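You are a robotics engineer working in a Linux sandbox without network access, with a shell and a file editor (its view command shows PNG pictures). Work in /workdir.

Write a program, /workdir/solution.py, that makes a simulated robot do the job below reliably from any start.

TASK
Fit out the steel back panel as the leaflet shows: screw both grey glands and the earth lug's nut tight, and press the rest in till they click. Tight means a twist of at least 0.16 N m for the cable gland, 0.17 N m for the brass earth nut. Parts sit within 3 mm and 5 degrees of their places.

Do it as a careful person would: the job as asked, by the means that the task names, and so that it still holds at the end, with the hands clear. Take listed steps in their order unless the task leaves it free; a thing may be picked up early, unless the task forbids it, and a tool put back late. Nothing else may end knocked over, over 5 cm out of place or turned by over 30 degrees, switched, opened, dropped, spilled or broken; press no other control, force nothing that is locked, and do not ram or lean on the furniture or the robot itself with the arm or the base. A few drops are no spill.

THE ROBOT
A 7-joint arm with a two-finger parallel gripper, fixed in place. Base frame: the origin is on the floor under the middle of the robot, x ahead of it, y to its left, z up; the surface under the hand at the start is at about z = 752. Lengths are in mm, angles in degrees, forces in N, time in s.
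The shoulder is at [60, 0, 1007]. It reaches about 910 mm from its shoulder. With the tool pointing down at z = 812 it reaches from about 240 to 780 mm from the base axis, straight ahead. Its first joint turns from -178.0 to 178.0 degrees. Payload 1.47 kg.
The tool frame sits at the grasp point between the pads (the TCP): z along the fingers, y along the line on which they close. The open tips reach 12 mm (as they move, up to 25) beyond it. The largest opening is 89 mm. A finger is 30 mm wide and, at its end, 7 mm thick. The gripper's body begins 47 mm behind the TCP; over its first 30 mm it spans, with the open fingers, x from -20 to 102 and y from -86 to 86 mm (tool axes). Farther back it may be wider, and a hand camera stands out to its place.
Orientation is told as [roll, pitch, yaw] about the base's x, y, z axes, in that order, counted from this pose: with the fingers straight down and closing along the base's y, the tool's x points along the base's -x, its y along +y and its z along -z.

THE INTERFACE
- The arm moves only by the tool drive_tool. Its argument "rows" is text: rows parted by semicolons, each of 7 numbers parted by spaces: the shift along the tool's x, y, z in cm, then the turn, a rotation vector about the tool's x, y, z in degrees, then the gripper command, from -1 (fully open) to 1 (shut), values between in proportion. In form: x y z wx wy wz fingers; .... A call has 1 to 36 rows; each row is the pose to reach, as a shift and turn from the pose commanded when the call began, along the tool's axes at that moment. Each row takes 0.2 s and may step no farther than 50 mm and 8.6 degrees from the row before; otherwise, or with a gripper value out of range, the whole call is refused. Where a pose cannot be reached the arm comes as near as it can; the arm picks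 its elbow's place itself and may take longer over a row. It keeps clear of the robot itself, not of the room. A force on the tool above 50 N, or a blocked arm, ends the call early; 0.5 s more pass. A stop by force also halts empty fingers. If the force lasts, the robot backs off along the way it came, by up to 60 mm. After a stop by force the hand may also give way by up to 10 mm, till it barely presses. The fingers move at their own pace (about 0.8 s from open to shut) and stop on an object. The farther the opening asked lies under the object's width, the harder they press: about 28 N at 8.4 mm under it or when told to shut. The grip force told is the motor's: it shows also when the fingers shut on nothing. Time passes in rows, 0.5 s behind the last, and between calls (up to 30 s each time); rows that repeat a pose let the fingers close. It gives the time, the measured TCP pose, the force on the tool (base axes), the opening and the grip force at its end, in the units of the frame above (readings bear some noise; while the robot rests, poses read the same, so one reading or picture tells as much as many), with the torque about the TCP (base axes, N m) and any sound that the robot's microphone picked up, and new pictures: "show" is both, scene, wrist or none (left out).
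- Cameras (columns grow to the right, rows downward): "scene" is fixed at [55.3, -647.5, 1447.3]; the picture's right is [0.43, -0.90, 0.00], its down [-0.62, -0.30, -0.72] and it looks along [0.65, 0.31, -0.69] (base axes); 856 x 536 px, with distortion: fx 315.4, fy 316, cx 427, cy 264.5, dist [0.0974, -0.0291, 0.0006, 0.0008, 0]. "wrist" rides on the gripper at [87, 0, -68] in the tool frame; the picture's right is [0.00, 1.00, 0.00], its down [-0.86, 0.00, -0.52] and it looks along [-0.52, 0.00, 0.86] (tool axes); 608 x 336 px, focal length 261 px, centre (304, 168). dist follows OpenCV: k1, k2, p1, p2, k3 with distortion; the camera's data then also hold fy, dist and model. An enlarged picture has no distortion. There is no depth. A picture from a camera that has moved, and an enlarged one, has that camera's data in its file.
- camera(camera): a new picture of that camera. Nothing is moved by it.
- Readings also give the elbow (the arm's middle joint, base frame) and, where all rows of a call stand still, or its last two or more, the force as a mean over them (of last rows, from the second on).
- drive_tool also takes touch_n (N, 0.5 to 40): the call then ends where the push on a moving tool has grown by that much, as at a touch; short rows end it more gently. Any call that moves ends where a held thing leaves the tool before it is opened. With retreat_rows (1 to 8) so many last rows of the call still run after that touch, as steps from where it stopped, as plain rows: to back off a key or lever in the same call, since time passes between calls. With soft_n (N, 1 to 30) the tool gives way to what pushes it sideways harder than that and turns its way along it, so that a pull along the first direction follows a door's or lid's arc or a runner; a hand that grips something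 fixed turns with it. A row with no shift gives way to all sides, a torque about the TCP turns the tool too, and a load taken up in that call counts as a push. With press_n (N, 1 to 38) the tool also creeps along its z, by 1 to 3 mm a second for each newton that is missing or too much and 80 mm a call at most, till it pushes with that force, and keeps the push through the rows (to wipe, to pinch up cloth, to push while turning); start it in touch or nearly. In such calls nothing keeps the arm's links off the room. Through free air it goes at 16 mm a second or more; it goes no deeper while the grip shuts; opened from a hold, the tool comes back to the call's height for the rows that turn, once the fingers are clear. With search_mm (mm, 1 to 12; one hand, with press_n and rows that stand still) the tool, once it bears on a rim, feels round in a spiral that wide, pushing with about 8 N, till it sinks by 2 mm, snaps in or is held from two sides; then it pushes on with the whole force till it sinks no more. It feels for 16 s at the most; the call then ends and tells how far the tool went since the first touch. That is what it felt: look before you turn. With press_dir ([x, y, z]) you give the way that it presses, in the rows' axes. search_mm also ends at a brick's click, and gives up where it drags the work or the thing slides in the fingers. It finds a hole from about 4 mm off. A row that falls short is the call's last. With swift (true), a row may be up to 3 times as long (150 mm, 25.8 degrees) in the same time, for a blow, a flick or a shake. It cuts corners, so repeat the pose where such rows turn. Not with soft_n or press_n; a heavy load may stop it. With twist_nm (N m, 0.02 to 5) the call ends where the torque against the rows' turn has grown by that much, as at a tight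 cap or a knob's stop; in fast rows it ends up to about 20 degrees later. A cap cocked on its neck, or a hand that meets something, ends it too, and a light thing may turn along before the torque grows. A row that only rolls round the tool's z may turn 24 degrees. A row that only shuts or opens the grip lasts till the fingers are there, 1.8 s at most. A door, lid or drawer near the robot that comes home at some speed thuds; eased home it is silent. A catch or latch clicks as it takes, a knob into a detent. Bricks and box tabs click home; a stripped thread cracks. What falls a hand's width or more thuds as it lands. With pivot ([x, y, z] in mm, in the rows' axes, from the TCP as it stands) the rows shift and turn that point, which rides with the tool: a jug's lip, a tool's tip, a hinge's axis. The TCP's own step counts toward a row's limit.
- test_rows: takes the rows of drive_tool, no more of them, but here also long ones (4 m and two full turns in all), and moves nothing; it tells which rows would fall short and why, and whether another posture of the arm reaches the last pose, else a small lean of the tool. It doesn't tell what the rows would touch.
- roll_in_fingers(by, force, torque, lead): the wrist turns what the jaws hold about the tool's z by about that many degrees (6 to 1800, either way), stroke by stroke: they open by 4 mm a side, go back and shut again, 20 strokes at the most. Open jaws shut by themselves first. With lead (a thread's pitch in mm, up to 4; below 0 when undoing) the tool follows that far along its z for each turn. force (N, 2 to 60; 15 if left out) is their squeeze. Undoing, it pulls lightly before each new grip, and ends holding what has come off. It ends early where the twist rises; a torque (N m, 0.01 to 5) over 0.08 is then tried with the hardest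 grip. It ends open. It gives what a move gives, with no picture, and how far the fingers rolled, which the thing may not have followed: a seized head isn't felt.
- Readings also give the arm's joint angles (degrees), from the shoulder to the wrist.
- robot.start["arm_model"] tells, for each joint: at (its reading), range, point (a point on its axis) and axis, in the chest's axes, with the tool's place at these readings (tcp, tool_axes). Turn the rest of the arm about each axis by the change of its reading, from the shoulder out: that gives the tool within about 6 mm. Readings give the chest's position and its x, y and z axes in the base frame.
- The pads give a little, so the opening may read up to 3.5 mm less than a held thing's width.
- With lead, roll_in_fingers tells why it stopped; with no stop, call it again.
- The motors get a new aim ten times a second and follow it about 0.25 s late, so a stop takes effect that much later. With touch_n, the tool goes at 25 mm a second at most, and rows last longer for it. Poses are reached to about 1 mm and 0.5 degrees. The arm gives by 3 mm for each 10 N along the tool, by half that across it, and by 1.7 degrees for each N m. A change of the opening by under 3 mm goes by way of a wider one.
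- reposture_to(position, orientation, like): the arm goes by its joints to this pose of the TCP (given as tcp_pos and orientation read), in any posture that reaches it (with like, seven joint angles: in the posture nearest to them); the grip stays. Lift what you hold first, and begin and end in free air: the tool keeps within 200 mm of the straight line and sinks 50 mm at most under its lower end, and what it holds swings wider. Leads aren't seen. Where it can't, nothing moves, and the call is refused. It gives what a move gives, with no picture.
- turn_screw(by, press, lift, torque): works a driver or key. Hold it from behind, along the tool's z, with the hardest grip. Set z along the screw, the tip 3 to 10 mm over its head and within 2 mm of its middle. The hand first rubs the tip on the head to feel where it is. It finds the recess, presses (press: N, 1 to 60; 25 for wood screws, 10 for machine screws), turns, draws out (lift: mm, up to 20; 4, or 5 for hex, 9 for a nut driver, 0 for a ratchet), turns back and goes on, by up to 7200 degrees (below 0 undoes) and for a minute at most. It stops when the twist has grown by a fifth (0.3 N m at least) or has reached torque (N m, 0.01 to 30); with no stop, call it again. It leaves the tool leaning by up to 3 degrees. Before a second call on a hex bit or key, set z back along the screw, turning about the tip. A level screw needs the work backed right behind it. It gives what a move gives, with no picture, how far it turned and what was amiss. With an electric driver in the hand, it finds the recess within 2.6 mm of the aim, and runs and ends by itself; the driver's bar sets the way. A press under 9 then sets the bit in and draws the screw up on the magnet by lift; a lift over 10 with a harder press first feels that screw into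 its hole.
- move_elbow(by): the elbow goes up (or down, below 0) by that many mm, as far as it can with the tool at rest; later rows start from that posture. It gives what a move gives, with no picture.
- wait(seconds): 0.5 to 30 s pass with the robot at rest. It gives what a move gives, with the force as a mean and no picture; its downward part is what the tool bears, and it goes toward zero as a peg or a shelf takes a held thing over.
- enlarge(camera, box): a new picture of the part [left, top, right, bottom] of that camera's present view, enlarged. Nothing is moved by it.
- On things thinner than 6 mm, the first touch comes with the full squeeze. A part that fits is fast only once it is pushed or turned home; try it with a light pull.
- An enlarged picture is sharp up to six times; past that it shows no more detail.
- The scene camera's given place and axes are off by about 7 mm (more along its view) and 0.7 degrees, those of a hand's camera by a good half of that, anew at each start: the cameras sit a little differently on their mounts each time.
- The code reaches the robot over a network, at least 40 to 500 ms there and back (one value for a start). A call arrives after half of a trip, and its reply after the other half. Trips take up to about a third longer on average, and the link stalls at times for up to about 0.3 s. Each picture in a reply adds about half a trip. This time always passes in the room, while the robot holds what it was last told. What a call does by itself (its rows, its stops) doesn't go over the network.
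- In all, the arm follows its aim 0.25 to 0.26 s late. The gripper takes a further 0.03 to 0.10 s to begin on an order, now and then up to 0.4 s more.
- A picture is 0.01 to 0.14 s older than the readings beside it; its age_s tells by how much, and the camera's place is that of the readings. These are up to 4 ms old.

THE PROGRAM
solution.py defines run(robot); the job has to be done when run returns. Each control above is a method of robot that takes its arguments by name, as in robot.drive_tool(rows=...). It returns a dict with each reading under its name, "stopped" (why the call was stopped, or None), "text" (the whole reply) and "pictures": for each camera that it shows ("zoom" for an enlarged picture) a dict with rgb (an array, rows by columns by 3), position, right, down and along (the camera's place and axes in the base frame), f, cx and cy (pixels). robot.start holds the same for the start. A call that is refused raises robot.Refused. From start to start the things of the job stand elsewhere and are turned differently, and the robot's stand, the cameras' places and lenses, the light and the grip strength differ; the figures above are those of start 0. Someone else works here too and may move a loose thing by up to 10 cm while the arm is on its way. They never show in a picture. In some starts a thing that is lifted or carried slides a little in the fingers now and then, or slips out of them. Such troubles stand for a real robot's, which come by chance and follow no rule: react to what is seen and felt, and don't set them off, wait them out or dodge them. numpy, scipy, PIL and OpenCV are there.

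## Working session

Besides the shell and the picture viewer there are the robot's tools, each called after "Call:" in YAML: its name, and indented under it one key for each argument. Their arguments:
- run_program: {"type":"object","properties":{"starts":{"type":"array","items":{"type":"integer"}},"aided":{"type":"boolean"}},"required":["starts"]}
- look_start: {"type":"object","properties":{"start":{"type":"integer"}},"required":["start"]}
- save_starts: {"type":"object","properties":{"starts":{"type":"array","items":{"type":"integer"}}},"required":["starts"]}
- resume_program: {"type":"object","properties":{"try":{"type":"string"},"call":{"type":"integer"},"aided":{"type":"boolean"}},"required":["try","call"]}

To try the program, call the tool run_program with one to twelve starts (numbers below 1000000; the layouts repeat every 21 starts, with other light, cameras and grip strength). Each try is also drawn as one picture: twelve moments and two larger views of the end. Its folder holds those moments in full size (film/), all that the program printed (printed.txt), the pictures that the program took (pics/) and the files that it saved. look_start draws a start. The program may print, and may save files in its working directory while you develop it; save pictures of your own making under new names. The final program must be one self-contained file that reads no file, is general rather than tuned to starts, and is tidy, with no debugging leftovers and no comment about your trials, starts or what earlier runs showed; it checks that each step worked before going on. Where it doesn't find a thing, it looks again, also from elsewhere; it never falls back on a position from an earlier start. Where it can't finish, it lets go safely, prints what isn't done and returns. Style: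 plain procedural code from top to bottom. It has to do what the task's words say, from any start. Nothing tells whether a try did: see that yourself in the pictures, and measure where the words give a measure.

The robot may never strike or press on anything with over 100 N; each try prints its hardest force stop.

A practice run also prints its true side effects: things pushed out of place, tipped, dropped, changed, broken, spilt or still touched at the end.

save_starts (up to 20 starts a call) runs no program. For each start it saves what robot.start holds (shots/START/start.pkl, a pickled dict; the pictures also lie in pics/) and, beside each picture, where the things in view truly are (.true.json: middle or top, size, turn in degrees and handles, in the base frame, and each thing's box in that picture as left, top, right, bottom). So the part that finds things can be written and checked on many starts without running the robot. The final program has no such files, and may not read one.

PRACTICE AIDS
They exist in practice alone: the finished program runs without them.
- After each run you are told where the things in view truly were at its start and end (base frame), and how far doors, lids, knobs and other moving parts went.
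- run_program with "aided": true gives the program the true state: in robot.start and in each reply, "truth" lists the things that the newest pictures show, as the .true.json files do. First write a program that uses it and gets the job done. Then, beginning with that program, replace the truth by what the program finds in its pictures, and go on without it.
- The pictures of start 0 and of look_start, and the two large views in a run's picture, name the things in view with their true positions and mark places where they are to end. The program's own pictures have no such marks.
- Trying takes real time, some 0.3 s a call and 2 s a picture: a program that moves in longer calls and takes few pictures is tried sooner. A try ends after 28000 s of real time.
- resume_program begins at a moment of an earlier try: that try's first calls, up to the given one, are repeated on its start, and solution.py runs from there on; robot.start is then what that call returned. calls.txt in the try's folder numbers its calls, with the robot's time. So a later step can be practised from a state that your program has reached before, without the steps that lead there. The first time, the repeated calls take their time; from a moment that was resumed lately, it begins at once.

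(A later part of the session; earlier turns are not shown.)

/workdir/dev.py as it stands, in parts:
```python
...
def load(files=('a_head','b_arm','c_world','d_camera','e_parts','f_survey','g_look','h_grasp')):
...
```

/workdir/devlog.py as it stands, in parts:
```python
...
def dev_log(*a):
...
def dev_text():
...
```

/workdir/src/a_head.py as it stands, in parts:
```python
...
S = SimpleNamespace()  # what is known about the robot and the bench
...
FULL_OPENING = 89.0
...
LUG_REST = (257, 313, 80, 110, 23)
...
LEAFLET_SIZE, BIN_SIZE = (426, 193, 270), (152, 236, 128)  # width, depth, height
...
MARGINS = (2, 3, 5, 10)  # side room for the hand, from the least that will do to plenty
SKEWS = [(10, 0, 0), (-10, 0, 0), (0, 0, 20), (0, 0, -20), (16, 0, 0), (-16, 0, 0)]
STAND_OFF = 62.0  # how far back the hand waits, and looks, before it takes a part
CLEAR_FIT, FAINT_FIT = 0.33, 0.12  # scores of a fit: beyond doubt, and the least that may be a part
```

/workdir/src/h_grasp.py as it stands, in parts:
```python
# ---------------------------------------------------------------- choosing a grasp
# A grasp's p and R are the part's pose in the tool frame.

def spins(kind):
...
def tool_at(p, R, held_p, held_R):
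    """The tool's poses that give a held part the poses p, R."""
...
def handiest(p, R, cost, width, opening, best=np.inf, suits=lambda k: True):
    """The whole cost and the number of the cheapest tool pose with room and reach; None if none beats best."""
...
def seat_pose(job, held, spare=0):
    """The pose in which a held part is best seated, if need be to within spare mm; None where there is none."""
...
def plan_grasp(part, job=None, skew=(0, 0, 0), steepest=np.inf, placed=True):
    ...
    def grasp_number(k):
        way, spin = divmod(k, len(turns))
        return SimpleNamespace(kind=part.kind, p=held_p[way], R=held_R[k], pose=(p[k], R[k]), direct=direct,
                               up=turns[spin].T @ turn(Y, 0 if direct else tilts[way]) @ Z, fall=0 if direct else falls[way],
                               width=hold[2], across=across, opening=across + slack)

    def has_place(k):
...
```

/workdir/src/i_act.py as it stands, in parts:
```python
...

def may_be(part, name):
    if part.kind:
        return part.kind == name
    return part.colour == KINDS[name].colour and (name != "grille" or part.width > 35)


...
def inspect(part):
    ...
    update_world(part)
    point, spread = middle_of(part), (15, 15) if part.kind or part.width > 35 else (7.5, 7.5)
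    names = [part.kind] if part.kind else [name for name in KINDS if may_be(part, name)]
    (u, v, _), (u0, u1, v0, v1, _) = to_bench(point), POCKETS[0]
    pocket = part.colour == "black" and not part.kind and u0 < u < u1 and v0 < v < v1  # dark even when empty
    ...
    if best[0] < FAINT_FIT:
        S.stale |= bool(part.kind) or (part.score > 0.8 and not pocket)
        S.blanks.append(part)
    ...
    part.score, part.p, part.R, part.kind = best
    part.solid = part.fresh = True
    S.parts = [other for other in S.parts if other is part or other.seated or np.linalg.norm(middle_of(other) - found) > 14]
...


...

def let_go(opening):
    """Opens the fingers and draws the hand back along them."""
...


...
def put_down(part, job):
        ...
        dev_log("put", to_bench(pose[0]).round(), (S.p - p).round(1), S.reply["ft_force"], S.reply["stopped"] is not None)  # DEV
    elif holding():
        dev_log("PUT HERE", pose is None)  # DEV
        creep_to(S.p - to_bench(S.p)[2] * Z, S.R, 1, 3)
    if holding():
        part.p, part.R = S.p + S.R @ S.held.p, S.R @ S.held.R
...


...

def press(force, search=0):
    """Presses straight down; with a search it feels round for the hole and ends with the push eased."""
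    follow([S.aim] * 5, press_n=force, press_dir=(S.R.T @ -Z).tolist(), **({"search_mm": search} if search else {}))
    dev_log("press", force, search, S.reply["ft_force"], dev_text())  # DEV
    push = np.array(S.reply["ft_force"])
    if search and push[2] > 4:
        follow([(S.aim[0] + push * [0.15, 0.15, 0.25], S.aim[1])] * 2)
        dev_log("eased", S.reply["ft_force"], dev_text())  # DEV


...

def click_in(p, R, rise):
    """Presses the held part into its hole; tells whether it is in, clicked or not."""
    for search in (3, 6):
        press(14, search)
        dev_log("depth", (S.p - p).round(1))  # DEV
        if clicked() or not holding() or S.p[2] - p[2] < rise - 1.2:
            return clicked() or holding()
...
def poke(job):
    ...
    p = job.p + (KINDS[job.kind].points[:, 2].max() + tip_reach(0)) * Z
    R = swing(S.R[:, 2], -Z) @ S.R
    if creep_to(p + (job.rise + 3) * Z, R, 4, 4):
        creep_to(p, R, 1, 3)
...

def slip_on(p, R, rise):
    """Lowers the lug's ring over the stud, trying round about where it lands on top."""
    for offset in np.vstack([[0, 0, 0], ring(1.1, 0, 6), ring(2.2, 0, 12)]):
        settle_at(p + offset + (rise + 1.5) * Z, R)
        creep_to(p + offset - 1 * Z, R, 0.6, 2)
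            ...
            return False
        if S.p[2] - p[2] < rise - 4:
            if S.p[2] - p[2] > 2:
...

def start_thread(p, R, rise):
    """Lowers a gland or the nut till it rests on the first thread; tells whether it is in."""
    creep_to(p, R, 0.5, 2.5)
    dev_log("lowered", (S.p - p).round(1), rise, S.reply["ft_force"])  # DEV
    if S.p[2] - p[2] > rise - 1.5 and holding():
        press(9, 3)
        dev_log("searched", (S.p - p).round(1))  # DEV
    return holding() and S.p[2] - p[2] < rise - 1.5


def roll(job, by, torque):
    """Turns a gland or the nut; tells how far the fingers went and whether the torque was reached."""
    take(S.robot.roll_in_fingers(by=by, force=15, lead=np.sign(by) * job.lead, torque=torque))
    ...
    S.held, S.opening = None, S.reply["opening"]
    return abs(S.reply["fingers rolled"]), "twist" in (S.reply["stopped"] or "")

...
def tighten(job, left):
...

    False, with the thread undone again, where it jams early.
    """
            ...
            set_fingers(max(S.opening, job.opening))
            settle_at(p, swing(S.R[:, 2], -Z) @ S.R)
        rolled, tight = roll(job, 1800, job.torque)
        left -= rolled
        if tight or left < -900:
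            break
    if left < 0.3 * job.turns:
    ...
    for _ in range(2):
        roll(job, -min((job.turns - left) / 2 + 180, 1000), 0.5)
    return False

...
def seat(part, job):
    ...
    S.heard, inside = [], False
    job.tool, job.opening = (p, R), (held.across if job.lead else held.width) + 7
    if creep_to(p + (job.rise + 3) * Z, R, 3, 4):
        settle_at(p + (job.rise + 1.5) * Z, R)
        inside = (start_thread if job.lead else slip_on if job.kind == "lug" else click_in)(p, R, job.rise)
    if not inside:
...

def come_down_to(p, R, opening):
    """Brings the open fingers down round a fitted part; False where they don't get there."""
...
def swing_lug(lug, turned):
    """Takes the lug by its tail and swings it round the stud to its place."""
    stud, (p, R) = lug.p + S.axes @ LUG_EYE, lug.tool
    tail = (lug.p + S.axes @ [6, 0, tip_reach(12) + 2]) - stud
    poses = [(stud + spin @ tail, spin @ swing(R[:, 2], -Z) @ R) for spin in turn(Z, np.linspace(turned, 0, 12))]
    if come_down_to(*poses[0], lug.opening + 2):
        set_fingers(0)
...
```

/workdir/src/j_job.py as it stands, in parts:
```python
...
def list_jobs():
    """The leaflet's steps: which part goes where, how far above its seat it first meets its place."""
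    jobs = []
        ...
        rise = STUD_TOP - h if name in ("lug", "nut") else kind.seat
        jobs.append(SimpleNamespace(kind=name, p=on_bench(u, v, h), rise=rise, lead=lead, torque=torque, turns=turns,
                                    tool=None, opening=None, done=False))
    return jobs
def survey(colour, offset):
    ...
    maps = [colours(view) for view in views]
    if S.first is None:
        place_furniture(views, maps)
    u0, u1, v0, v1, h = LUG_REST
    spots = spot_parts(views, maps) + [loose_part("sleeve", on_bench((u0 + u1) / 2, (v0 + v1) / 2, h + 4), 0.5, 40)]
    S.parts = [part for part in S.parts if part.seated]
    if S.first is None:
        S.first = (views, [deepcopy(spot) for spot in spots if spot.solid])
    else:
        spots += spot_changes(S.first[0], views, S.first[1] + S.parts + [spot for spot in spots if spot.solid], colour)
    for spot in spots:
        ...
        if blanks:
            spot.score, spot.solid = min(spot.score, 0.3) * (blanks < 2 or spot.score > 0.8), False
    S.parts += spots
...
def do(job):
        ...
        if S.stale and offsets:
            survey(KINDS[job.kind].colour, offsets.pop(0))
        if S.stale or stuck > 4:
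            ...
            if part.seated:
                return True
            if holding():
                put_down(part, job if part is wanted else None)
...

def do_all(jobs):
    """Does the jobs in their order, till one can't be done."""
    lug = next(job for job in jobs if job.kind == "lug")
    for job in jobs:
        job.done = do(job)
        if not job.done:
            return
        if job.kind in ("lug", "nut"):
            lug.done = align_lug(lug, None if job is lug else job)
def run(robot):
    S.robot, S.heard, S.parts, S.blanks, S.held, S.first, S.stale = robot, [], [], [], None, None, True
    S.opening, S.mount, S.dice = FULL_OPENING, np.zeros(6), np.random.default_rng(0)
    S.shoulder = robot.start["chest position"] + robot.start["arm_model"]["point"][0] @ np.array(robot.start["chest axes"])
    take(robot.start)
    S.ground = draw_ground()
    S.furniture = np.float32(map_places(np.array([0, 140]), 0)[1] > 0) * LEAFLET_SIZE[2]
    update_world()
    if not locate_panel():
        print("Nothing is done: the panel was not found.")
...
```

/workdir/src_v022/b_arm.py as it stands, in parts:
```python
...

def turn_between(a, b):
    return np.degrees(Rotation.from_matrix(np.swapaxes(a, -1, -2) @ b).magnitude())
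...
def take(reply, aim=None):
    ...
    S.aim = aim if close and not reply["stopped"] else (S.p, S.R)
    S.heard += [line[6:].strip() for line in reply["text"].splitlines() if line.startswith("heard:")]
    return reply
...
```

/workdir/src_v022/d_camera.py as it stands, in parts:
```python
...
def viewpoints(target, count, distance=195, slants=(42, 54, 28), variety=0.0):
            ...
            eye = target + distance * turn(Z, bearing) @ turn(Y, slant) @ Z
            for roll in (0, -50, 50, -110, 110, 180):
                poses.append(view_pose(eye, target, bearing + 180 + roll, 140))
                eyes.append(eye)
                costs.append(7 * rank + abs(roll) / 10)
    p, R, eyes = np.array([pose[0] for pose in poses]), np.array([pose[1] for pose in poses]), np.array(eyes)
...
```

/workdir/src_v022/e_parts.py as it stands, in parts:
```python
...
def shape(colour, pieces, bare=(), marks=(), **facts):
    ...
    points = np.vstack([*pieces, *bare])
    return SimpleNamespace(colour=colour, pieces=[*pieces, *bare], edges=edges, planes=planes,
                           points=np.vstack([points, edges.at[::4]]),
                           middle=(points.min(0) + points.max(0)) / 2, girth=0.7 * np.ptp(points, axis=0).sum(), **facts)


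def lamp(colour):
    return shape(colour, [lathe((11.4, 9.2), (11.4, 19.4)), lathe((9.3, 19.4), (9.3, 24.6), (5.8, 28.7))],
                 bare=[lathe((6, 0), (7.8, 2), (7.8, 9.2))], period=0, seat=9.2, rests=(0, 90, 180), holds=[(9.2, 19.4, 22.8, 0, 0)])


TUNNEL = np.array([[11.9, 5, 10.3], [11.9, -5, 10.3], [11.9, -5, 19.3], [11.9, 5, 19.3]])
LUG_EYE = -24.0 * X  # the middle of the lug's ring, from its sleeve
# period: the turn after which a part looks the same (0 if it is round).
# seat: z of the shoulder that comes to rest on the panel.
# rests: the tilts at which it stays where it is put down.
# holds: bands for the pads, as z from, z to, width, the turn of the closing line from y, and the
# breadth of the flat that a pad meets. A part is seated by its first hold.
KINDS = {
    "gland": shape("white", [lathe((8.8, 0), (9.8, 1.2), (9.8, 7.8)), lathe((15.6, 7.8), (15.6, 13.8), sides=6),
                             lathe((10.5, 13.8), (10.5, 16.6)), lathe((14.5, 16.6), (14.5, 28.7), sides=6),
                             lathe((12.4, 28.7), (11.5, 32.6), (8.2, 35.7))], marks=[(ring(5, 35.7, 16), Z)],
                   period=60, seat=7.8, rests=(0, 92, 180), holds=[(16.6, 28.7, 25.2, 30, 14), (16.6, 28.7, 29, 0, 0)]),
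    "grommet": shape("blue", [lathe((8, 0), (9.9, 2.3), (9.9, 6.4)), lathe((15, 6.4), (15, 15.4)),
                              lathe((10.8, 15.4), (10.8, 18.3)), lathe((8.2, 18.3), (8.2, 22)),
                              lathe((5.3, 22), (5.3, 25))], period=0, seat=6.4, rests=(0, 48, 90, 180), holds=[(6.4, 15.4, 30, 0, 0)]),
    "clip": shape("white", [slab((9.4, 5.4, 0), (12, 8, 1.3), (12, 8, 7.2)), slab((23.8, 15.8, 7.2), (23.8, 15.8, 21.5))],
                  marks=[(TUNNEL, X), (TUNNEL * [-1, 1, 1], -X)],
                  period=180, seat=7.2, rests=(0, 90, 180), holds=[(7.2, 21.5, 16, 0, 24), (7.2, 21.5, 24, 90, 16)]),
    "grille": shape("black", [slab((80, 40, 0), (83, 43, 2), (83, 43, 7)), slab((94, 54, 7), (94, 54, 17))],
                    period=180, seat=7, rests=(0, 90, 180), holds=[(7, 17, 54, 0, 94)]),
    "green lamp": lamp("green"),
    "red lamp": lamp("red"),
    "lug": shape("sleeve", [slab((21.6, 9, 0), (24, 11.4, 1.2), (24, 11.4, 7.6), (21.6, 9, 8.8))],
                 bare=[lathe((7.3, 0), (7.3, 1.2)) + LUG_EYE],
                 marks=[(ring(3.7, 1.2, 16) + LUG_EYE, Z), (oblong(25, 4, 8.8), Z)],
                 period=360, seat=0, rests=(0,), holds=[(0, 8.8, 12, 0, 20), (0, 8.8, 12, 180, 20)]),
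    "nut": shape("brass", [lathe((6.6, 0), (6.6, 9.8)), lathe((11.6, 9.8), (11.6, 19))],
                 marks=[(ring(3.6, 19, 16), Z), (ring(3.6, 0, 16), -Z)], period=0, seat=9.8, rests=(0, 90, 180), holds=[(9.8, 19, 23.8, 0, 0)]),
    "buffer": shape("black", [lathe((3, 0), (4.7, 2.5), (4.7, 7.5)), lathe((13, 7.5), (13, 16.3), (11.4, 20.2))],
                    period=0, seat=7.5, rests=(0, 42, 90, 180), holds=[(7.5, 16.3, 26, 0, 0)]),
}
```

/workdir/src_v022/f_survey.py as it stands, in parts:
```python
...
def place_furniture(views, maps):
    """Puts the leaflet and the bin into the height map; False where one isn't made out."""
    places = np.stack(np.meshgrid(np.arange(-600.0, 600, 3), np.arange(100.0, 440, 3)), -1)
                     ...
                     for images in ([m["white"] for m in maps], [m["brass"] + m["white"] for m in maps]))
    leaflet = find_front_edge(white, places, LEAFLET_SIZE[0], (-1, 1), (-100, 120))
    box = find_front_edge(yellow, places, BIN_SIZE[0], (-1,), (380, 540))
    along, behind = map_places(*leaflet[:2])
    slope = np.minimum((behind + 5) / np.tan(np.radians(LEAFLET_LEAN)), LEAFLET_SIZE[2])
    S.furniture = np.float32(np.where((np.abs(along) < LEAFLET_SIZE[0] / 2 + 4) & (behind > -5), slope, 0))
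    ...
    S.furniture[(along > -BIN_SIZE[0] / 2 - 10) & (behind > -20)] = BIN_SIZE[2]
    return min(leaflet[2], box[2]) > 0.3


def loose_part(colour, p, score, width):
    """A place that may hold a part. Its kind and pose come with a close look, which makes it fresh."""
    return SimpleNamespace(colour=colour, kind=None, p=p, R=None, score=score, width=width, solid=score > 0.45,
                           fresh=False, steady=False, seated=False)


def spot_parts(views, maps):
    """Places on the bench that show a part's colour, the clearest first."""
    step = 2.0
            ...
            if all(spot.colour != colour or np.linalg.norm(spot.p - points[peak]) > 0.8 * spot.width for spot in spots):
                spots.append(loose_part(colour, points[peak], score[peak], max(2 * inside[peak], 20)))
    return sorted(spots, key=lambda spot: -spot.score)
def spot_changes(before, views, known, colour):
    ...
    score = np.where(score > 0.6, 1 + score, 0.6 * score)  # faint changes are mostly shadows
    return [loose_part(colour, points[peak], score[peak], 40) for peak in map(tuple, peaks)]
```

```bash
cd /workdir && python3 - <<'E'
def sub(p, *pairs):
    s=open(p).read()
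    for a,b in pairs:
        assert s.count(a)==1,(p,a,s.count(a))
        s=s.replace(a,b)
    open(p,'w').write(s)
sub('src/i_act.py',
('''def may_be(part, name):
    if part.kind:
        return part.kind == name
    return part.colour == KINDS[name].colour and (name != "grille" or part.width > 35)
''','''def colour_from_afar(name):
    return "brass" if name == "lug" else KINDS[name].colour


def may_be(part, name):
    if part.kind:
        return part.kind == name
    return part.colour == colour_from_afar(name) and (name != "grille" or part.width > 35)
'''),
('''    point, spread = middle_of(part), (15, 15) if part.kind or part.width > 35 else (7.5, 7.5)
    names = [part.kind] if part.kind else [name for name in KINDS if may_be(part, name)]
''','''    names = [name for name in KINDS if may_be(part, name)]
    point, spread = middle_of(part), (15, 15) if part.kind or part.width > 35 or "lug" in names else (7.5, 7.5)
'''),
('''S.stale |= bool(part.kind) or (part.score > 0.8 and not pocket)''','''S.stale |= part.sure and not pocket'''),
('''    part.solid = part.fresh = True''','''    part.solid = part.sure = part.fresh = True'''),
('''def click_in(p, R, rise):''','''def click_in(job, p, R):'''),
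('''S.p[2] - p[2] < rise - 1.2:''','''S.p[2] - p[2] < job.rise - 1.2:'''),
('''def slip_on(p, R, rise):''','''def slip_on(job, p, R):'''),
('''settle_at(p + offset + (rise + 1.5) * Z, R)''','''settle_at(p + offset + (job.rise + 1.5) * Z, R)'''),
('''if S.p[2] - p[2] < rise - 4:''','''if S.p[2] - p[2] < job.rise - 4:'''),
('''def start_thread(p, R, rise):
    """Lowers a gland or the nut till it rests on the first thread; tells whether it is in."""
    creep_to(p, R, 0.5, 2.5)
    dev_log("lowered", (S.p - p).round(1), rise, S.reply["ft_force"])  # DEV
    if S.p[2] - p[2] > rise - 1.5 and holding():
        press(9, 3)
        dev_log("searched", (S.p - p).round(1))  # DEV
    return holding() and S.p[2] - p[2] < rise - 1.5
''','''def start_thread(job, p, R):
    """Lowers a gland or the nut till it rests on the first thread; tells whether it is in."""
    thread = job.turns * job.lead / 360
    creep_to(p, R, 0.5, 2.5)
    dev_log("lowered", (S.p - p).round(1), job.rise, S.reply["ft_force"])  # DEV
    if S.p[2] - p[2] > thread + (job.rise - thread) / 4 and holding():
        press(9, 3)
        dev_log("searched", (S.p - p).round(1))  # DEV
    return holding() and S.p[2] - p[2] < thread + (job.rise - thread) / 2
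'''),
('''tells how far the fingers went and whether the torque was reached."""''','''tells how far the fingers went and why they stopped."""'''),
('''return abs(S.reply["fingers rolled"]), "twist" in (S.reply["stopped"] or "")''','''return abs(S.reply["fingers rolled"]), S.reply["stopped"] or ""'''),
('''    False, with the thread undone again, where it jams early.''','''    False where it falls out, or where it jams early; then it is undone again.'''),
('''        rolled, tight = roll(job, 1800, job.torque)
        left -= rolled
        if tight or left < -900:
''','''        rolled, why = roll(job, 1800, job.torque)
        left -= rolled
        if "nothing" in why:
            return False
        if "twist" in why or left < -900:
'''),
('''        roll(job, -min((job.turns - left) / 2 + 180, 1000), 0.5)
''','''        if "off its thread" in roll(job, -min((job.turns - left) / 2 + 180, 1000), 0.5)[1]:
            break
'''),
('''else click_in)(p, R, job.rise)''','''else click_in)(job, p, R)'''),
)
sub('src/f_survey.py',
('''    """A place that may hold a part. Its kind and pose come with a close look, which makes it fresh."""
    return SimpleNamespace(colour=colour, kind=None, p=p, R=None, score=score, width=width, solid=score > 0.45,
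                           fresh=False, steady=False, seated=False)
''','''    """A place that may hold a part. Its kind and pose come with a close look, which makes it fresh.

    The hand keeps off a solid one. Where a sure one proves empty, something has been moved.
    """
    return SimpleNamespace(colour=colour, kind=None, p=p, R=None, score=score, width=width, solid=score > 0.45,
                           sure=score > 0.8, fresh=False, steady=False, seated=False)
'''),
('''    return [loose_part(colour, points[peak], score[peak], 40) for peak in map(tuple, peaks)]''',
'''    spots = [loose_part(colour, points[peak], score[peak], 40) for peak in map(tuple, peaks)]
    for spot in spots:
        spot.sure = False
    return spots'''))
sub('src/j_job.py',
('''loose_part("sleeve", on_bench((u0 + u1) / 2, (v0 + v1) / 2, h + 4), 0.5, 40)]''','''loose_part("brass", on_bench((u0 + u1) / 2, (v0 + v1) / 2, h + 4), 1.0, 40)]'''),
('''spot.score, spot.solid = min(spot.score, 0.3) * (blanks < 2 or spot.score > 0.8), False''','''spot.score, spot.solid, spot.sure = min(spot.score, 0.3) * (blanks < 2 or spot.score > 0.8), False, False'''),
('''survey(KINDS[job.kind].colour, offsets.pop(0))''','''survey(colour_from_afar(job.kind), offsets.pop(0))'''))
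E
grep -n "sleeve" src/*.py
```

```text
src/e_parts.py:58:LUG_EYE = -24.0 * X  # the middle of the lug's ring, from its sleeve
src/e_parts.py:79:    "lug": shape("sleeve", [slab((21.6, 9, 0), (24, 11.4, 1.2), (24, 11.4, 7.6), (21.6, 9, 8.8))],
src/f_survey.py:35:                sleeve=ramp(blue, 0.68, 0.55) * ramp(red, 1.25, 1.1))
```

```bash
cd /workdir && python3 - <<'E'
def sub(p, *pairs):
    s=open(p).read()
    for a,b in pairs:
        assert s.count(a)==1,(p,a,s.count(a))
        s=s.replace(a,b)
    open(p,'w').write(s)
sub('src/f_survey.py',
('def loose_part(colour, p, score, width):','def loose_part(colour, p, score, width, sure):'),
('sure=score > 0.8, fresh','sure=sure, fresh'),
('''    spots = [loose_part(colour, points[peak], score[peak], 40) for peak in map(tuple, peaks)]
    for spot in spots:
        spot.sure = False
    return spots''','''    return [loose_part(colour, points[peak], score[peak], 40, False) for peak in map(tuple, peaks)]'''),
('''spots.append(loose_part(colour, points[peak], score[peak], max(2 * inside[peak], 20)))''',
'''width = max(2 * inside[peak], 20)
                spots.append(loose_part(colour, points[peak], score[peak], width, score[peak] > 0.8))'''))
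sub('src/j_job.py',
('''    u0, u1, v0, v1, h = LUG_REST
    spots = spot_parts(views, maps) + [loose_part("brass", on_bench((u0 + u1) / 2, (v0 + v1) / 2, h + 4), 1.0, 40)]
    S.parts = [part for part in S.parts if part.seated]
''','''    spots = spot_parts(views, maps)
    S.parts = [part for part in S.parts if part.seated]
    if not any(part.kind == "lug" for part in S.parts):
        u0, u1, v0, v1, h = LUG_REST
        spots.append(loose_part("brass", on_bench((u0 + u1) / 2, (v0 + v1) / 2, h + 4), 1.0, 40, True))
'''))
E
cat > final.sh <<'E'
cd /workdir; cat $(ls src/[a-z]_*.py) | grep -v '# DEV$' > ${1:-solution.py}
E
sh final.sh viz/final.py; awk 'length>120{print FILENAME":"FNR": "$0}' src/*.py | grep -v '# DEV$'
```

```text
src/c_world.py:158:         pairs = sorted(product(ways_out(*here, start, here), ways_out(p, R, goal)), key=lambda ends: ends[0][0] + ends[1][0])
src/d_camera.py:81:     costs = np.array(costs) + 15 * ~in_sight(target - 8 * Z, eyes) + 100 * ~in_sight(target + 8 * Z, eyes) + 1000 * ~usable
src/e_parts.py:49:                            middle=(points.min(0) + points.max(0)) / 2, girth=0.7 * np.ptp(points, axis=0).sum(), **facts)
src/e_parts.py:54:                  bare=[lathe((6, 0), (7.8, 2), (7.8, 9.2))], period=0, seat=9.2, rests=(0, 90, 180), holds=[(9.2, 19.4, 22.8, 0, 0)])
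src/e_parts.py:71:                               lathe((5.3, 22), (5.3, 25))], period=0, seat=6.4, rests=(0, 48, 90, 180), holds=[(6.4, 15.4, 30, 0, 0)]),
src/e_parts.py:72:     "clip": shape("white", [slab((9.4, 5.4, 0), (12, 8, 1.3), (12, 8, 7.2)), slab((23.8, 15.8, 7.2), (23.8, 15.8, 21.5))],
src/e_parts.py:84:                  marks=[(ring(3.6, 19, 16), Z), (ring(3.6, 0, 16), -Z)], period=0, seat=9.8, rests=(0, 90, 180), holds=[(9.8, 19, 23.8, 0, 0)]),
src/g_look.py:8:     return SimpleNamespace(**vars(view), sharp=cv2.GaussianBlur(layers, None, 0.9), soft=cv2.GaussianBlur(layers, None, 2.5))
src/h_grasp.py:91:     _, k = handiest(*tool_at(p + (held.fall + spare) * Z, R, held.p, held.R), cost, held.width, held.across + 6, suits=leads_on)
src/h_grasp.py:155:                                up=turns[spin].T @ turn(Y, 0 if direct else tilts[way]) @ Z, fall=0 if direct else falls[way],
src/h_grasp.py:161:             places[key] = seat_pose(job, grasp_number(k)) if direct else not placed or rest_pose(grasp_number(k), origin)
src/i_act.py:57:     S.parts = [other for other in S.parts if other is part or other.seated or np.linalg.norm(middle_of(other) - found) > 14]
src/i_act.py:64:     p, _, (score,) = refine(kind, part.p, part.R, [picture_of(kind, part.p, part.R)], (3, 2, 1.5, 1, 0.7), (3, 3, 0.2, 1, 1, 3))
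src/i_act.py:82:     for along, down, pitch in [(0, 0, 0), (4, 0, 0), (-4, 0, 0), (0, 4, 0), (0, -4, 0), (3, 7, 0), (-3, 7, 0), (0, 0, 12), (0, 0, -12)]:
src/i_act.py:85:         *pose, (score,) = refine(kind, start, turned, [view], (2.5, 2, 1.5, 1, 0.7, 0.7), (1.5, 0.3, 1.5, 1, 4, 1), S.R, False)
src/i_act.py:269:     return job.p + (low + 2 + tip_reach(width) + max(left, 0) * job.lead / 360) * Z, swing(job.tool[1][:, 2], -Z) @ job.tool[1]
src/j_job.py:36:         blanks = sum(spot.colour == blank.colour and np.linalg.norm(spot.p - middle_of(blank)) < 12 for blank in S.blanks)
src/j_job.py:48:         likely = [part for part in S.parts if not part.seated and may_be(part, name) and (part.kind or part.score > 0.2)]
src/j_job.py:51:         part = max(likely, key=lambda part: (part.fresh, bool(part.kind), name == "grille" and part.width > 48, part.score))
src/j_job.py:62:     return sorted((other for other in S.parts if other is not part and other.solid and not other.seated and room(other) < 50), key=room)
src/j_job.py:124:     S.shoulder = robot.start["chest position"] + robot.start["arm_model"]["point"][0] @ np.array(robot.start["chest axes"])
```

```bash
cd /workdir && python3 - <<'E'
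def sub(p, *pairs):
    s=open(p).read()
    for a,b in pairs:
        assert s.count(a)==1,(p,a,s.count(a))
        s=s.replace(a,b)
    open(p,'w').write(s)
sub('src/b_arm.py',
('''    S.heard += [line[6:].strip() for line in reply["text"].splitlines() if line.startswith("heard:")]''',
 '''    S.heard += [told[6:].strip() for told in reply["text"].splitlines() if told.startswith("heard:")]'''))
sub('src/c_world.py',
('''        pairs = sorted(product(ways_out(*here, start, here), ways_out(p, R, goal)), key=lambda ends: ends[0][0] + ends[1][0])
''','''        pairs = product(ways_out(*here, start, here), ways_out(p, R, goal))
        pairs = sorted(pairs, key=lambda ends: ends[0][0] + ends[1][0])
'''))
sub('src/d_camera.py',
('''            for roll in (0, -50, 50, -110, 110, 180):
                poses.append(view_pose(eye, target, bearing + 180 + roll, 140))''','''            for spin in (0, -50, 50, -110, 110, 180):
                poses.append(view_pose(eye, target, bearing + 180 + spin, 140))'''),
('abs(roll) / 10','abs(spin) / 10'),
('''    costs = np.array(costs) + 15 * ~in_sight(target - 8 * Z, eyes) + 100 * ~in_sight(target + 8 * Z, eyes) + 1000 * ~usable
''','''    hidden = 15 * ~in_sight(target - 8 * Z, eyes) + 100 * ~in_sight(target + 8 * Z, eyes)
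    costs = np.array(costs) + hidden + 1000 * ~usable
'''))
s=open('src/e_parts.py').read()
a=s.index('    return SimpleNamespace(colour=colour, pieces=')
s=s[:a]+'''    return SimpleNamespace(colour=colour, pieces=[*pieces, *bare], edges=edges, planes=planes,
                           points=np.vstack([points, edges.at[::4]]), middle=(points.min(0) + points.max(0)) / 2,
                           girth=0.7 * np.ptp(points, axis=0).sum(), **facts)


def lamp(colour):
    return shape(colour, [lathe((11.4, 9.2), (11.4, 19.4)), lathe((9.3, 19.4), (9.3, 24.6), (5.8, 28.7))],
                 bare=[lathe((6, 0), (7.8, 2), (7.8, 9.2))],
                 period=0, seat=9.2, rests=(0, 90, 180), holds=[(9.2, 19.4, 22.8, 0, 0)])


TUNNEL = np.array([[11.9, 5, 10.3], [11.9, -5, 10.3], [11.9, -5, 19.3], [11.9, 5, 19.3]])  # a clip's opening
LUG_EYE = -24.0 * X  # the middle of the lug's ring, from its sleeve
# period: the turn after which a part looks the same (0 if it is round).
# seat: z of the shoulder that comes to rest on the panel.
# rests: the tilts at which it stays where it is put down.
# holds: bands for the pads, as z from, z to, width, the turn of the closing line from y, and the
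# breadth of the flat that a pad meets. A part is seated by its first hold.
KINDS = {
    "gland": shape("white", [lathe((8.8, 0), (9.8, 1.2), (9.8, 7.8)), lathe((15.6, 7.8), (15.6, 13.8), sides=6),
                             lathe((10.5, 13.8), (10.5, 16.6)), lathe((14.5, 16.6), (14.5, 28.7), sides=6),
                             lathe((12.4, 28.7), (11.5, 32.6), (8.2, 35.7))],
                   marks=[(ring(5, 35.7, 16), Z)],
                   period=60, seat=7.8, rests=(0, 92, 180), holds=[(16.6, 28.7, 25.2, 30, 14), (16.6, 28.7, 29, 0, 0)]),
    "grommet": shape("blue", [lathe((8, 0), (9.9, 2.3), (9.9, 6.4)), lathe((15, 6.4), (15, 15.4)),
                              lathe((10.8, 15.4), (10.8, 18.3)), lathe((8.2, 18.3), (8.2, 22)),
                              lathe((5.3, 22), (5.3, 25))],
                     period=0, seat=6.4, rests=(0, 48, 90, 180), holds=[(6.4, 15.4, 30, 0, 0)]),
    "clip": shape("white", [slab((9.4, 5.4, 0), (12, 8, 1.3), (12, 8, 7.2)),
                            slab((23.8, 15.8, 7.2), (23.8, 15.8, 21.5))],
                  marks=[(TUNNEL, X), (TUNNEL * [-1, 1, 1], -X)],
                  period=180, seat=7.2, rests=(0, 90, 180), holds=[(7.2, 21.5, 16, 0, 24), (7.2, 21.5, 24, 90, 16)]),
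    "grille": shape("black", [slab((80, 40, 0), (83, 43, 2), (83, 43, 7)), slab((94, 54, 7), (94, 54, 17))],
                    period=180, seat=7, rests=(0, 90, 180), holds=[(7, 17, 54, 0, 94)]),
    "green lamp": lamp("green"),
    "red lamp": lamp("red"),
    "lug": shape("sleeve", [slab((21.6, 9, 0), (24, 11.4, 1.2), (24, 11.4, 7.6), (21.6, 9, 8.8))],
                 bare=[lathe((7.3, 0), (7.3, 1.2)) + LUG_EYE],
                 marks=[(ring(3.7, 1.2, 16) + LUG_EYE, Z), (oblong(25, 4, 8.8), Z)],
                 period=360, seat=0, rests=(0,), holds=[(0, 8.8, 12, 0, 20), (0, 8.8, 12, 180, 20)]),
    "nut": shape("brass", [lathe((6.6, 0), (6.6, 9.8)), lathe((11.6, 9.8), (11.6, 19))],
                 marks=[(ring(3.6, 19, 16), Z), (ring(3.6, 0, 16), -Z)],
                 period=0, seat=9.8, rests=(0, 90, 180), holds=[(9.8, 19, 23.8, 0, 0)]),
    "buffer": shape("black", [lathe((3, 0), (4.7, 2.5), (4.7, 7.5)), lathe((13, 7.5), (13, 16.3), (11.4, 20.2))],
                    period=0, seat=7.5, rests=(0, 42, 90, 180), holds=[(7.5, 16.3, 26, 0, 0)]),
}
'''
open('src/e_parts.py','w').write(s)
sub('src/g_look.py',
('''    return SimpleNamespace(**vars(view), sharp=cv2.GaussianBlur(layers, None, 0.9), soft=cv2.GaussianBlur(layers, None, 2.5))
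''','''    sharp, soft = (cv2.GaussianBlur(layers, None, blur) for blur in (0.9, 2.5))
    return SimpleNamespace(**vars(view), sharp=sharp, soft=soft)
'''))
sub('src/h_grasp.py',
('''    _, k = handiest(*tool_at(p + (held.fall + spare) * Z, R, held.p, held.R), cost, held.width, held.across + 6, suits=leads_on)
''','''    tool = tool_at(p + (held.fall + spare) * Z, R, held.p, held.R)
    _, k = handiest(*tool, cost, held.width, held.across + 6, suits=leads_on)
'''),
('''        return SimpleNamespace(kind=part.kind, p=held_p[way], R=held_R[k], pose=(p[k], R[k]), direct=direct,
                               up=turns[spin].T @ turn(Y, 0 if direct else tilts[way]) @ Z, fall=0 if direct else falls[way],
                               width=hold[2], across=across, opening=across + slack)
''','''        tilt, fall = (0, 0) if direct else (tilts[way], falls[way])
        return SimpleNamespace(kind=part.kind, p=held_p[way], R=held_R[k], pose=(p[k], R[k]), direct=direct,
                               up=turns[spin].T @ turn(Y, tilt) @ Z, fall=fall,
                               width=hold[2], across=across, opening=across + slack)
'''),
('''            places[key] = seat_pose(job, grasp_number(k)) if direct else not placed or rest_pose(grasp_number(k), origin)
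''','''            grasp = grasp_number(k)
            places[key] = seat_pose(job, grasp) if direct else not placed or rest_pose(grasp, origin)
'''),
('''# A grasp's p and R are the part's pose in the tool frame.
''','''# A grasp's p and R are the part's pose in the tool frame, and its pose is the tool's as it takes the part.
# A direct one can seat the part. Any other puts it down, with the part's direction "up" upward.
'''))
sub('src/i_act.py',
('''    S.parts = [other for other in S.parts if other is part or other.seated or np.linalg.norm(middle_of(other) - found) > 14]
''','''    S.parts = [other for other in S.parts
               if other is part or other.seated or np.linalg.norm(middle_of(other) - found) > 14]
'''),
('''    p, _, (score,) = refine(kind, part.p, part.R, [picture_of(kind, part.p, part.R)], (3, 2, 1.5, 1, 0.7), (3, 3, 0.2, 1, 1, 3))
''','''    view = picture_of(kind, part.p, part.R)
    p, _, (score,) = refine(kind, part.p, part.R, [view], (3, 2, 1.5, 1, 0.7), (3, 3, 0.2, 1, 1, 3))
'''),
('''    for along, down, pitch in [(0, 0, 0), (4, 0, 0), (-4, 0, 0), (0, 4, 0), (0, -4, 0), (3, 7, 0), (-3, 7, 0), (0, 0, 12), (0, 0, -12)]:
''','''    for along, down, pitch in SLIDES:
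'''),
('''        *pose, (score,) = refine(kind, start, turned, [view], (2.5, 2, 1.5, 1, 0.7, 0.7), (1.5, 0.3, 1.5, 1, 4, 1), S.R, False)
''','''        *pose, (score,) = refine(kind, start, turned, [view], (2.5, 2, 1.5, 1, 0.7, 0.7), (1.5, 0.3, 1.5, 1, 4, 1),
                                 frame=S.R, resting=False)
'''),
('''    return job.p + (low + 2 + tip_reach(width) + max(left, 0) * job.lead / 360) * Z, swing(job.tool[1][:, 2], -Z) @ job.tool[1]
''','''    return job.p + (low + 2 + tip_reach(width) + max(left, 0) * job.lead / 360) * Z, plumb(job.axes)
'''),
('''settle_at(p, swing(S.R[:, 2], -Z) @ S.R)''','''settle_at(p, plumb(S.R))'''),
('''    R = swing(S.R[:, 2], -Z) @ S.R
''','''    R = plumb(S.R)
'''),
('''    job.tool, job.opening = (p, R), (held.across''','''    job.axes, job.opening = R, (held.across'''),
('''    stud, (p, R) = lug.p + S.axes @ LUG_EYE, lug.tool
    tail = (lug.p + S.axes @ [6, 0, tip_reach(12) + 2]) - stud
    poses = [(stud + spin @ tail, spin @ swing(R[:, 2], -Z) @ R) for spin in turn(Z, np.linspace(turned, 0, 12))]
''','''    stud, tail = lug.p + S.axes @ LUG_EYE, S.axes @ ([6, 0, tip_reach(12) + 2] - LUG_EYE)
    poses = [(stud + spin @ tail, spin @ plumb(lug.axes)) for spin in turn(Z, np.linspace(turned, 0, 12))]
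'''),
('''    elif holding():
        dev_log("PUT HERE", pose is None)  # DEV
        creep_to(S.p - to_bench(S.p)[2] * Z, S.R, 1, 3)
''','''    elif holding():
        dev_log("PUT HERE", pose is None)  # DEV
        lower_to_touch()
'''),
('''def let_go(opening):''','''def lower_to_touch():
    creep_to(S.p - to_bench(S.p)[2] * Z, S.R, 1, 3)


def let_go(opening):'''),
('''def press(force, search=0):
    """Presses straight down; with a search it feels round for the hole and ends with the push eased."""
    follow([S.aim] * 5, press_n=force, press_dir=(S.R.T @ -Z).tolist(), **({"search_mm": search} if search else {}))
    dev_log("press", force, search, S.reply["ft_force"], dev_text())  # DEV
    push = np.array(S.reply["ft_force"])
    if search and push[2] > 4:
''','''# ---------------------------------------------------------------- fitting one part
# p and R are the tool's pose with the held part seated.

def press(force, **search):
    """Presses straight down; with a search it feels round for the hole and ends with the push eased."""
    follow([S.aim] * 5, press_n=force, press_dir=(S.R.T @ -Z).tolist(), **search)
    dev_log("press", force, search.get("search_mm", 0), S.reply["ft_force"], dev_text())  # DEV
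    push = np.array(S.reply["ft_force"])
    if search and push[2] > 4:
'''),
('''def click_in(job, p, R):''','''def click_in(job, p):'''),
('''    for search in (3, 6):
        press(14, search)''','''    for search in (3, 6):
        press(14, search_mm=search)'''),
('''press(9, 3)''','''press(9, search_mm=3)'''),
('''        inside = (start_thread if job.lead else slip_on if job.kind == "lug" else click_in)(job, p, R)
''','''        inside = start_thread(job, p, R) if job.lead else slip_on(job, p, R) if job.kind == "lug" else click_in(job, p)
'''),
('''def come_down_to(p, R, opening):''','''# ---------------------------------------------------------------- the lug's direction

def come_down_to(p, R, opening):'''),
)
sub('src/a_head.py',
('''STAND_OFF = 62.0''','''SLIDES = [(0, 0, 0), (4, 0, 0), (-4, 0, 0), (0, 4, 0), (0, -4, 0), (3, 7, 0), (-3, 7, 0),
          (0, 0, 12), (0, 0, -12)]  # how a part may have moved between the pads: along x, along z, in pitch
STAND_OFF = 62.0'''),
('''(16, 0, 0), (-16, 0, 0)]''','''(16, 0, 0), (-16, 0, 0)]  # for parts hard to get at'''))
sub('src/b_arm.py',
('''def turn_between(a, b):''','''def plumb(R):
    """A tool's axes with the fingers set straight down."""
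    return swing(R[:, 2], -Z) @ R


def turn_between(a, b):'''))
sub('src/f_survey.py',
('''    """Puts the leaflet and the bin into the height map; False where one isn't made out."""''',
 '''    """Puts the leaflet and the bin into the height map; False, with the map unchanged, where one isn't made out."""'''),
('''    along, behind = map_places(*leaflet[:2])
''','''    dev_log("furniture", np.round(leaflet[0]), leaflet[1], round(leaflet[2], 2), box[0], box[1], round(box[2], 2))  # DEV
    if min(leaflet[2], box[2]) < 0.25:
        return False
    along, behind = map_places(*leaflet[:2])
'''),
('''    return min(leaflet[2], box[2]) > 0.3
''','''    return True
'''))
sub('src/j_job.py',
('''        jobs.append(SimpleNamespace(kind=name, p=on_bench(u, v, h), rise=rise, lead=lead, torque=torque, turns=turns,
                                    tool=None, opening=None, done=False))''','''        jobs.append(SimpleNamespace(kind=name, p=on_bench(u, v, h), rise=rise, lead=lead, torque=torque, turns=turns,
                                    axes=None, opening=None, done=False))'''),
('''    """The leaflet's steps: which part goes where, how far above its seat it first meets its place."""''',
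'''    """The leaflet's steps: which part goes where, and how far above its seat (rise) it first meets its place.

    axes and opening are the hand's as it fits the part.
    """'''),
('''    if S.first is None:
        place_furniture(views, maps)
''','''    S.furnished = S.furnished or place_furniture(views, maps)
'''),
('''        blanks = sum(spot.colour == blank.colour and np.linalg.norm(spot.p - middle_of(blank)) < 12 for blank in S.blanks)
''','''        blanks = sum(np.linalg.norm(spot.p - middle_of(blank)) < 12 for blank in S.blanks if blank.colour == spot.colour)
'''),
('''        likely = [part for part in S.parts if not part.seated and may_be(part, name) and (part.kind or part.score > 0.2)]
''','''        likely = [part for part in S.parts if may_be(part, name) and not part.seated and (part.kind or part.score > 0.2)]
'''),
('''        part = max(likely, key=lambda part: (part.fresh, bool(part.kind), name == "grille" and part.width > 48, part.score))
''','''        part = max(likely, key=lambda one: (one.fresh, bool(one.kind), name == "grille" and one.width > 48, one.score))
'''),
('''    return sorted((other for other in S.parts if other is not part and other.solid and not other.seated and room(other) < 50), key=room)
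''','''    loose = [other for other in S.parts if other is not part and other.solid and not other.seated]
    return sorted((other for other in loose if room(other) < 50), key=room)
'''),
('''    S.robot, S.heard, S.parts, S.blanks, S.held, S.first, S.stale = robot, [], [], [], None, None, True
    S.opening, S.mount, S.dice = FULL_OPENING, np.zeros(6), np.random.default_rng(0)
    S.shoulder = robot.start["chest position"] + robot.start["arm_model"]["point"][0] @ np.array(robot.start["chest axes"])
    take(robot.start)
    S.ground = draw_ground()
    S.furniture = np.float32(map_places(np.array([0, 140]), 0)[1] > 0) * LEAFLET_SIZE[2]
    update_world()
''','''    start = robot.start
    S.robot, S.opening, S.held, S.heard = robot, FULL_OPENING, None, []
    S.shoulder = start["chest position"] + start["arm_model"]["point"][0] @ np.array(start["chest axes"])
    S.mount, S.dice = np.zeros(6), np.random.default_rng(0)
    S.parts, S.blanks = [], []  # what lies on the bench, and the places that proved empty
    S.first, S.stale = None, True  # the first survey, and whether a new one is due
    S.ground, S.furnished = draw_ground(), False
    S.furniture = np.float32(map_places(np.array([0, 140]), 0)[1] > 0) * LEAFLET_SIZE[2]  # till it has been seen
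    take(start)
    update_world()
'''),
('''    do_all(jobs)
''','''    try:
        do_all(jobs)
    except robot.Refused as refusal:
        print(f"A move was refused: {refusal}")
    if holding():
        lower_to_touch()
        let_go(S.held.opening if S.held else FULL_OPENING)
'''))
E
sed -i 's/let_go(S.held.opening if S.held else FULL_OPENING)/let_go(S.held.opening)/' src/j_job.py
awk 'length>120{print FILENAME":"FNR": "$0}' src/*.py | grep -v '# DEV$'
cat > t_furn.py <<'E'
import numpy as np, dev
dev.G['dev_log']=lambda *a: print(*a)
M=dev.load()
for k in range(20):
    try: V=dev.survey(M,k)
    except Exception as e: continue
    M.S.balance=M.white_balance(V); print(k,end=' ')
    M.place_furniture(V,[M.colours(v) for v in V])
E
timeout 500 python3 t_furn.py
```

```text
src/j_job.py:38:         blanks = sum(np.linalg.norm(spot.p - middle_of(blank)) < 12 for blank in S.blanks if blank.colour == spot.colour)
src/j_job.py:50:         likely = [part for part in S.parts if may_be(part, name) and not part.seated and (part.kind or part.score > 0.2)]
0 furniture [ 24 222] 11 0.92 [468 228] 2 0.82
1 furniture [ 32 219] 2 0.97 [468 222] 3 0.72
2 furniture [ 60 216] 2 0.94 [468 222] 1 0.63
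3 furniture [  0 222] 4 0.89 [468 234] 2 0.74
4 furniture [ 20 201] 0 0.93 [468 240] 2 0.72
5 furniture [ 20 216] -5 0.9 [468 228] 5 0.72
6 furniture [  0 213] -3 0.89 [468 225] 4 0.72
7 furniture [-16 207] -3 0.93 [468 231] 3 0.65
8 furniture [-12 219] 3 0.92 [468 240] 2 0.69
9 furniture [ 64 198] -3 0.91 [468 240] 3 0.7
10 furniture [-92 201] -2 0.78 [468 219] 1 0.68
11 furniture [ 88 234] 7 0.95 [468 240] 4 0.75
12 furniture [-68 231] -2 0.91 [468 234] 2 0.74
13 furniture [-48 219] 5 0.86 [468 231] 3 0.81
14 furniture [-32 240] -4 0.82 [468 222] 1 0.79
15 furniture [ 32 225] 3 0.99 [468 222] 1 0.8
16 furniture [-28 243] 0 0.9 [468 243] 2 0.75
17 furniture [-76 237] 2 0.92 [468 231] 2 0.76
18 furniture [-64 213] 2 0.83 [464 243] -3 0.6
19 furniture [ -8 243] 6 0.91 [468 246] 2 0.7
```

```bash
cd /workdir && python3 - <<'E'
import pickle
def sub(p, *pairs):
    s=open(p).read()
    for a,b in pairs:
        assert s.count(a)==1,(p,a,s.count(a))
        s=s.replace(a,b)
    open(p,'w').write(s)
sub('src/f_survey.py',('(-1, 1), (-100, 120))','(-1, 1), (-140, 140))'),('< 0.25:\n        return False','< 0.3:\n        return False'))
sub('src/j_job.py',
('''        blanks = sum(np.linalg.norm(spot.p - middle_of(blank)) < 12 for blank in S.blanks if blank.colour == spot.colour)
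''','''        blanks = sum(np.linalg.norm(spot.p - middle_of(old)) < 12 for old in S.blanks if old.colour == spot.colour)
'''),
('''        likely = [part for part in S.parts if may_be(part, name) and not part.seated and (part.kind or part.score > 0.2)]
''','''        likely = [one for one in S.parts if may_be(one, name) and not one.seated and (one.kind or one.score > 0.2)]
'''))
T={k:[round(float(x)) for x in pickle.load(open(f'shots/{k}/start.pkl','rb'))['tcp_pos']] for k in (1,7,9)}
open('x_test.py','w').write('''
TCPS = %r
def which():
    return next((k for k in TCPS if np.linalg.norm(np.array(TCPS[k]) - S.robot.start["tcp_pos"]) < 2), None)
def dev_jobs(jobs):
    k = which(); dev_log("which", k)
    return [jobs[11], jobs[12]] if k else jobs
_seat = seat
SEEN = []
def seat(part, job):
    k = which()
    if k and len(SEEN) < 3:
        SEEN.append(1)
        u, v, h = {1: [(420, -150, 0), (60, 10, 30), (212, -60, 0)], 7: [(290, 0, 15), (-20, -40, 30), (100, 150, 0)], 9: [(215, 70, 15), (-70, 10, 30), (-150, -170, 0)]}[k][len(SEEN) - 1]
        if go_near(on_bench(u, v, h + 25), S.R, Z, 45):
            dev_log("DROP", job.kind, to_bench(S.p).round())
            set_fingers(50)
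            S.held, S.stale = None, True
            return
    return _seat(part, job)
''' % T)
E
sh mk.sh "devlog.py x_test.py"; python3 lint.py | grep -v "{'u'}"; rm -rf src_v024; cp -r src src_v024
```

```text
unused {'os', '_zoom'}
```

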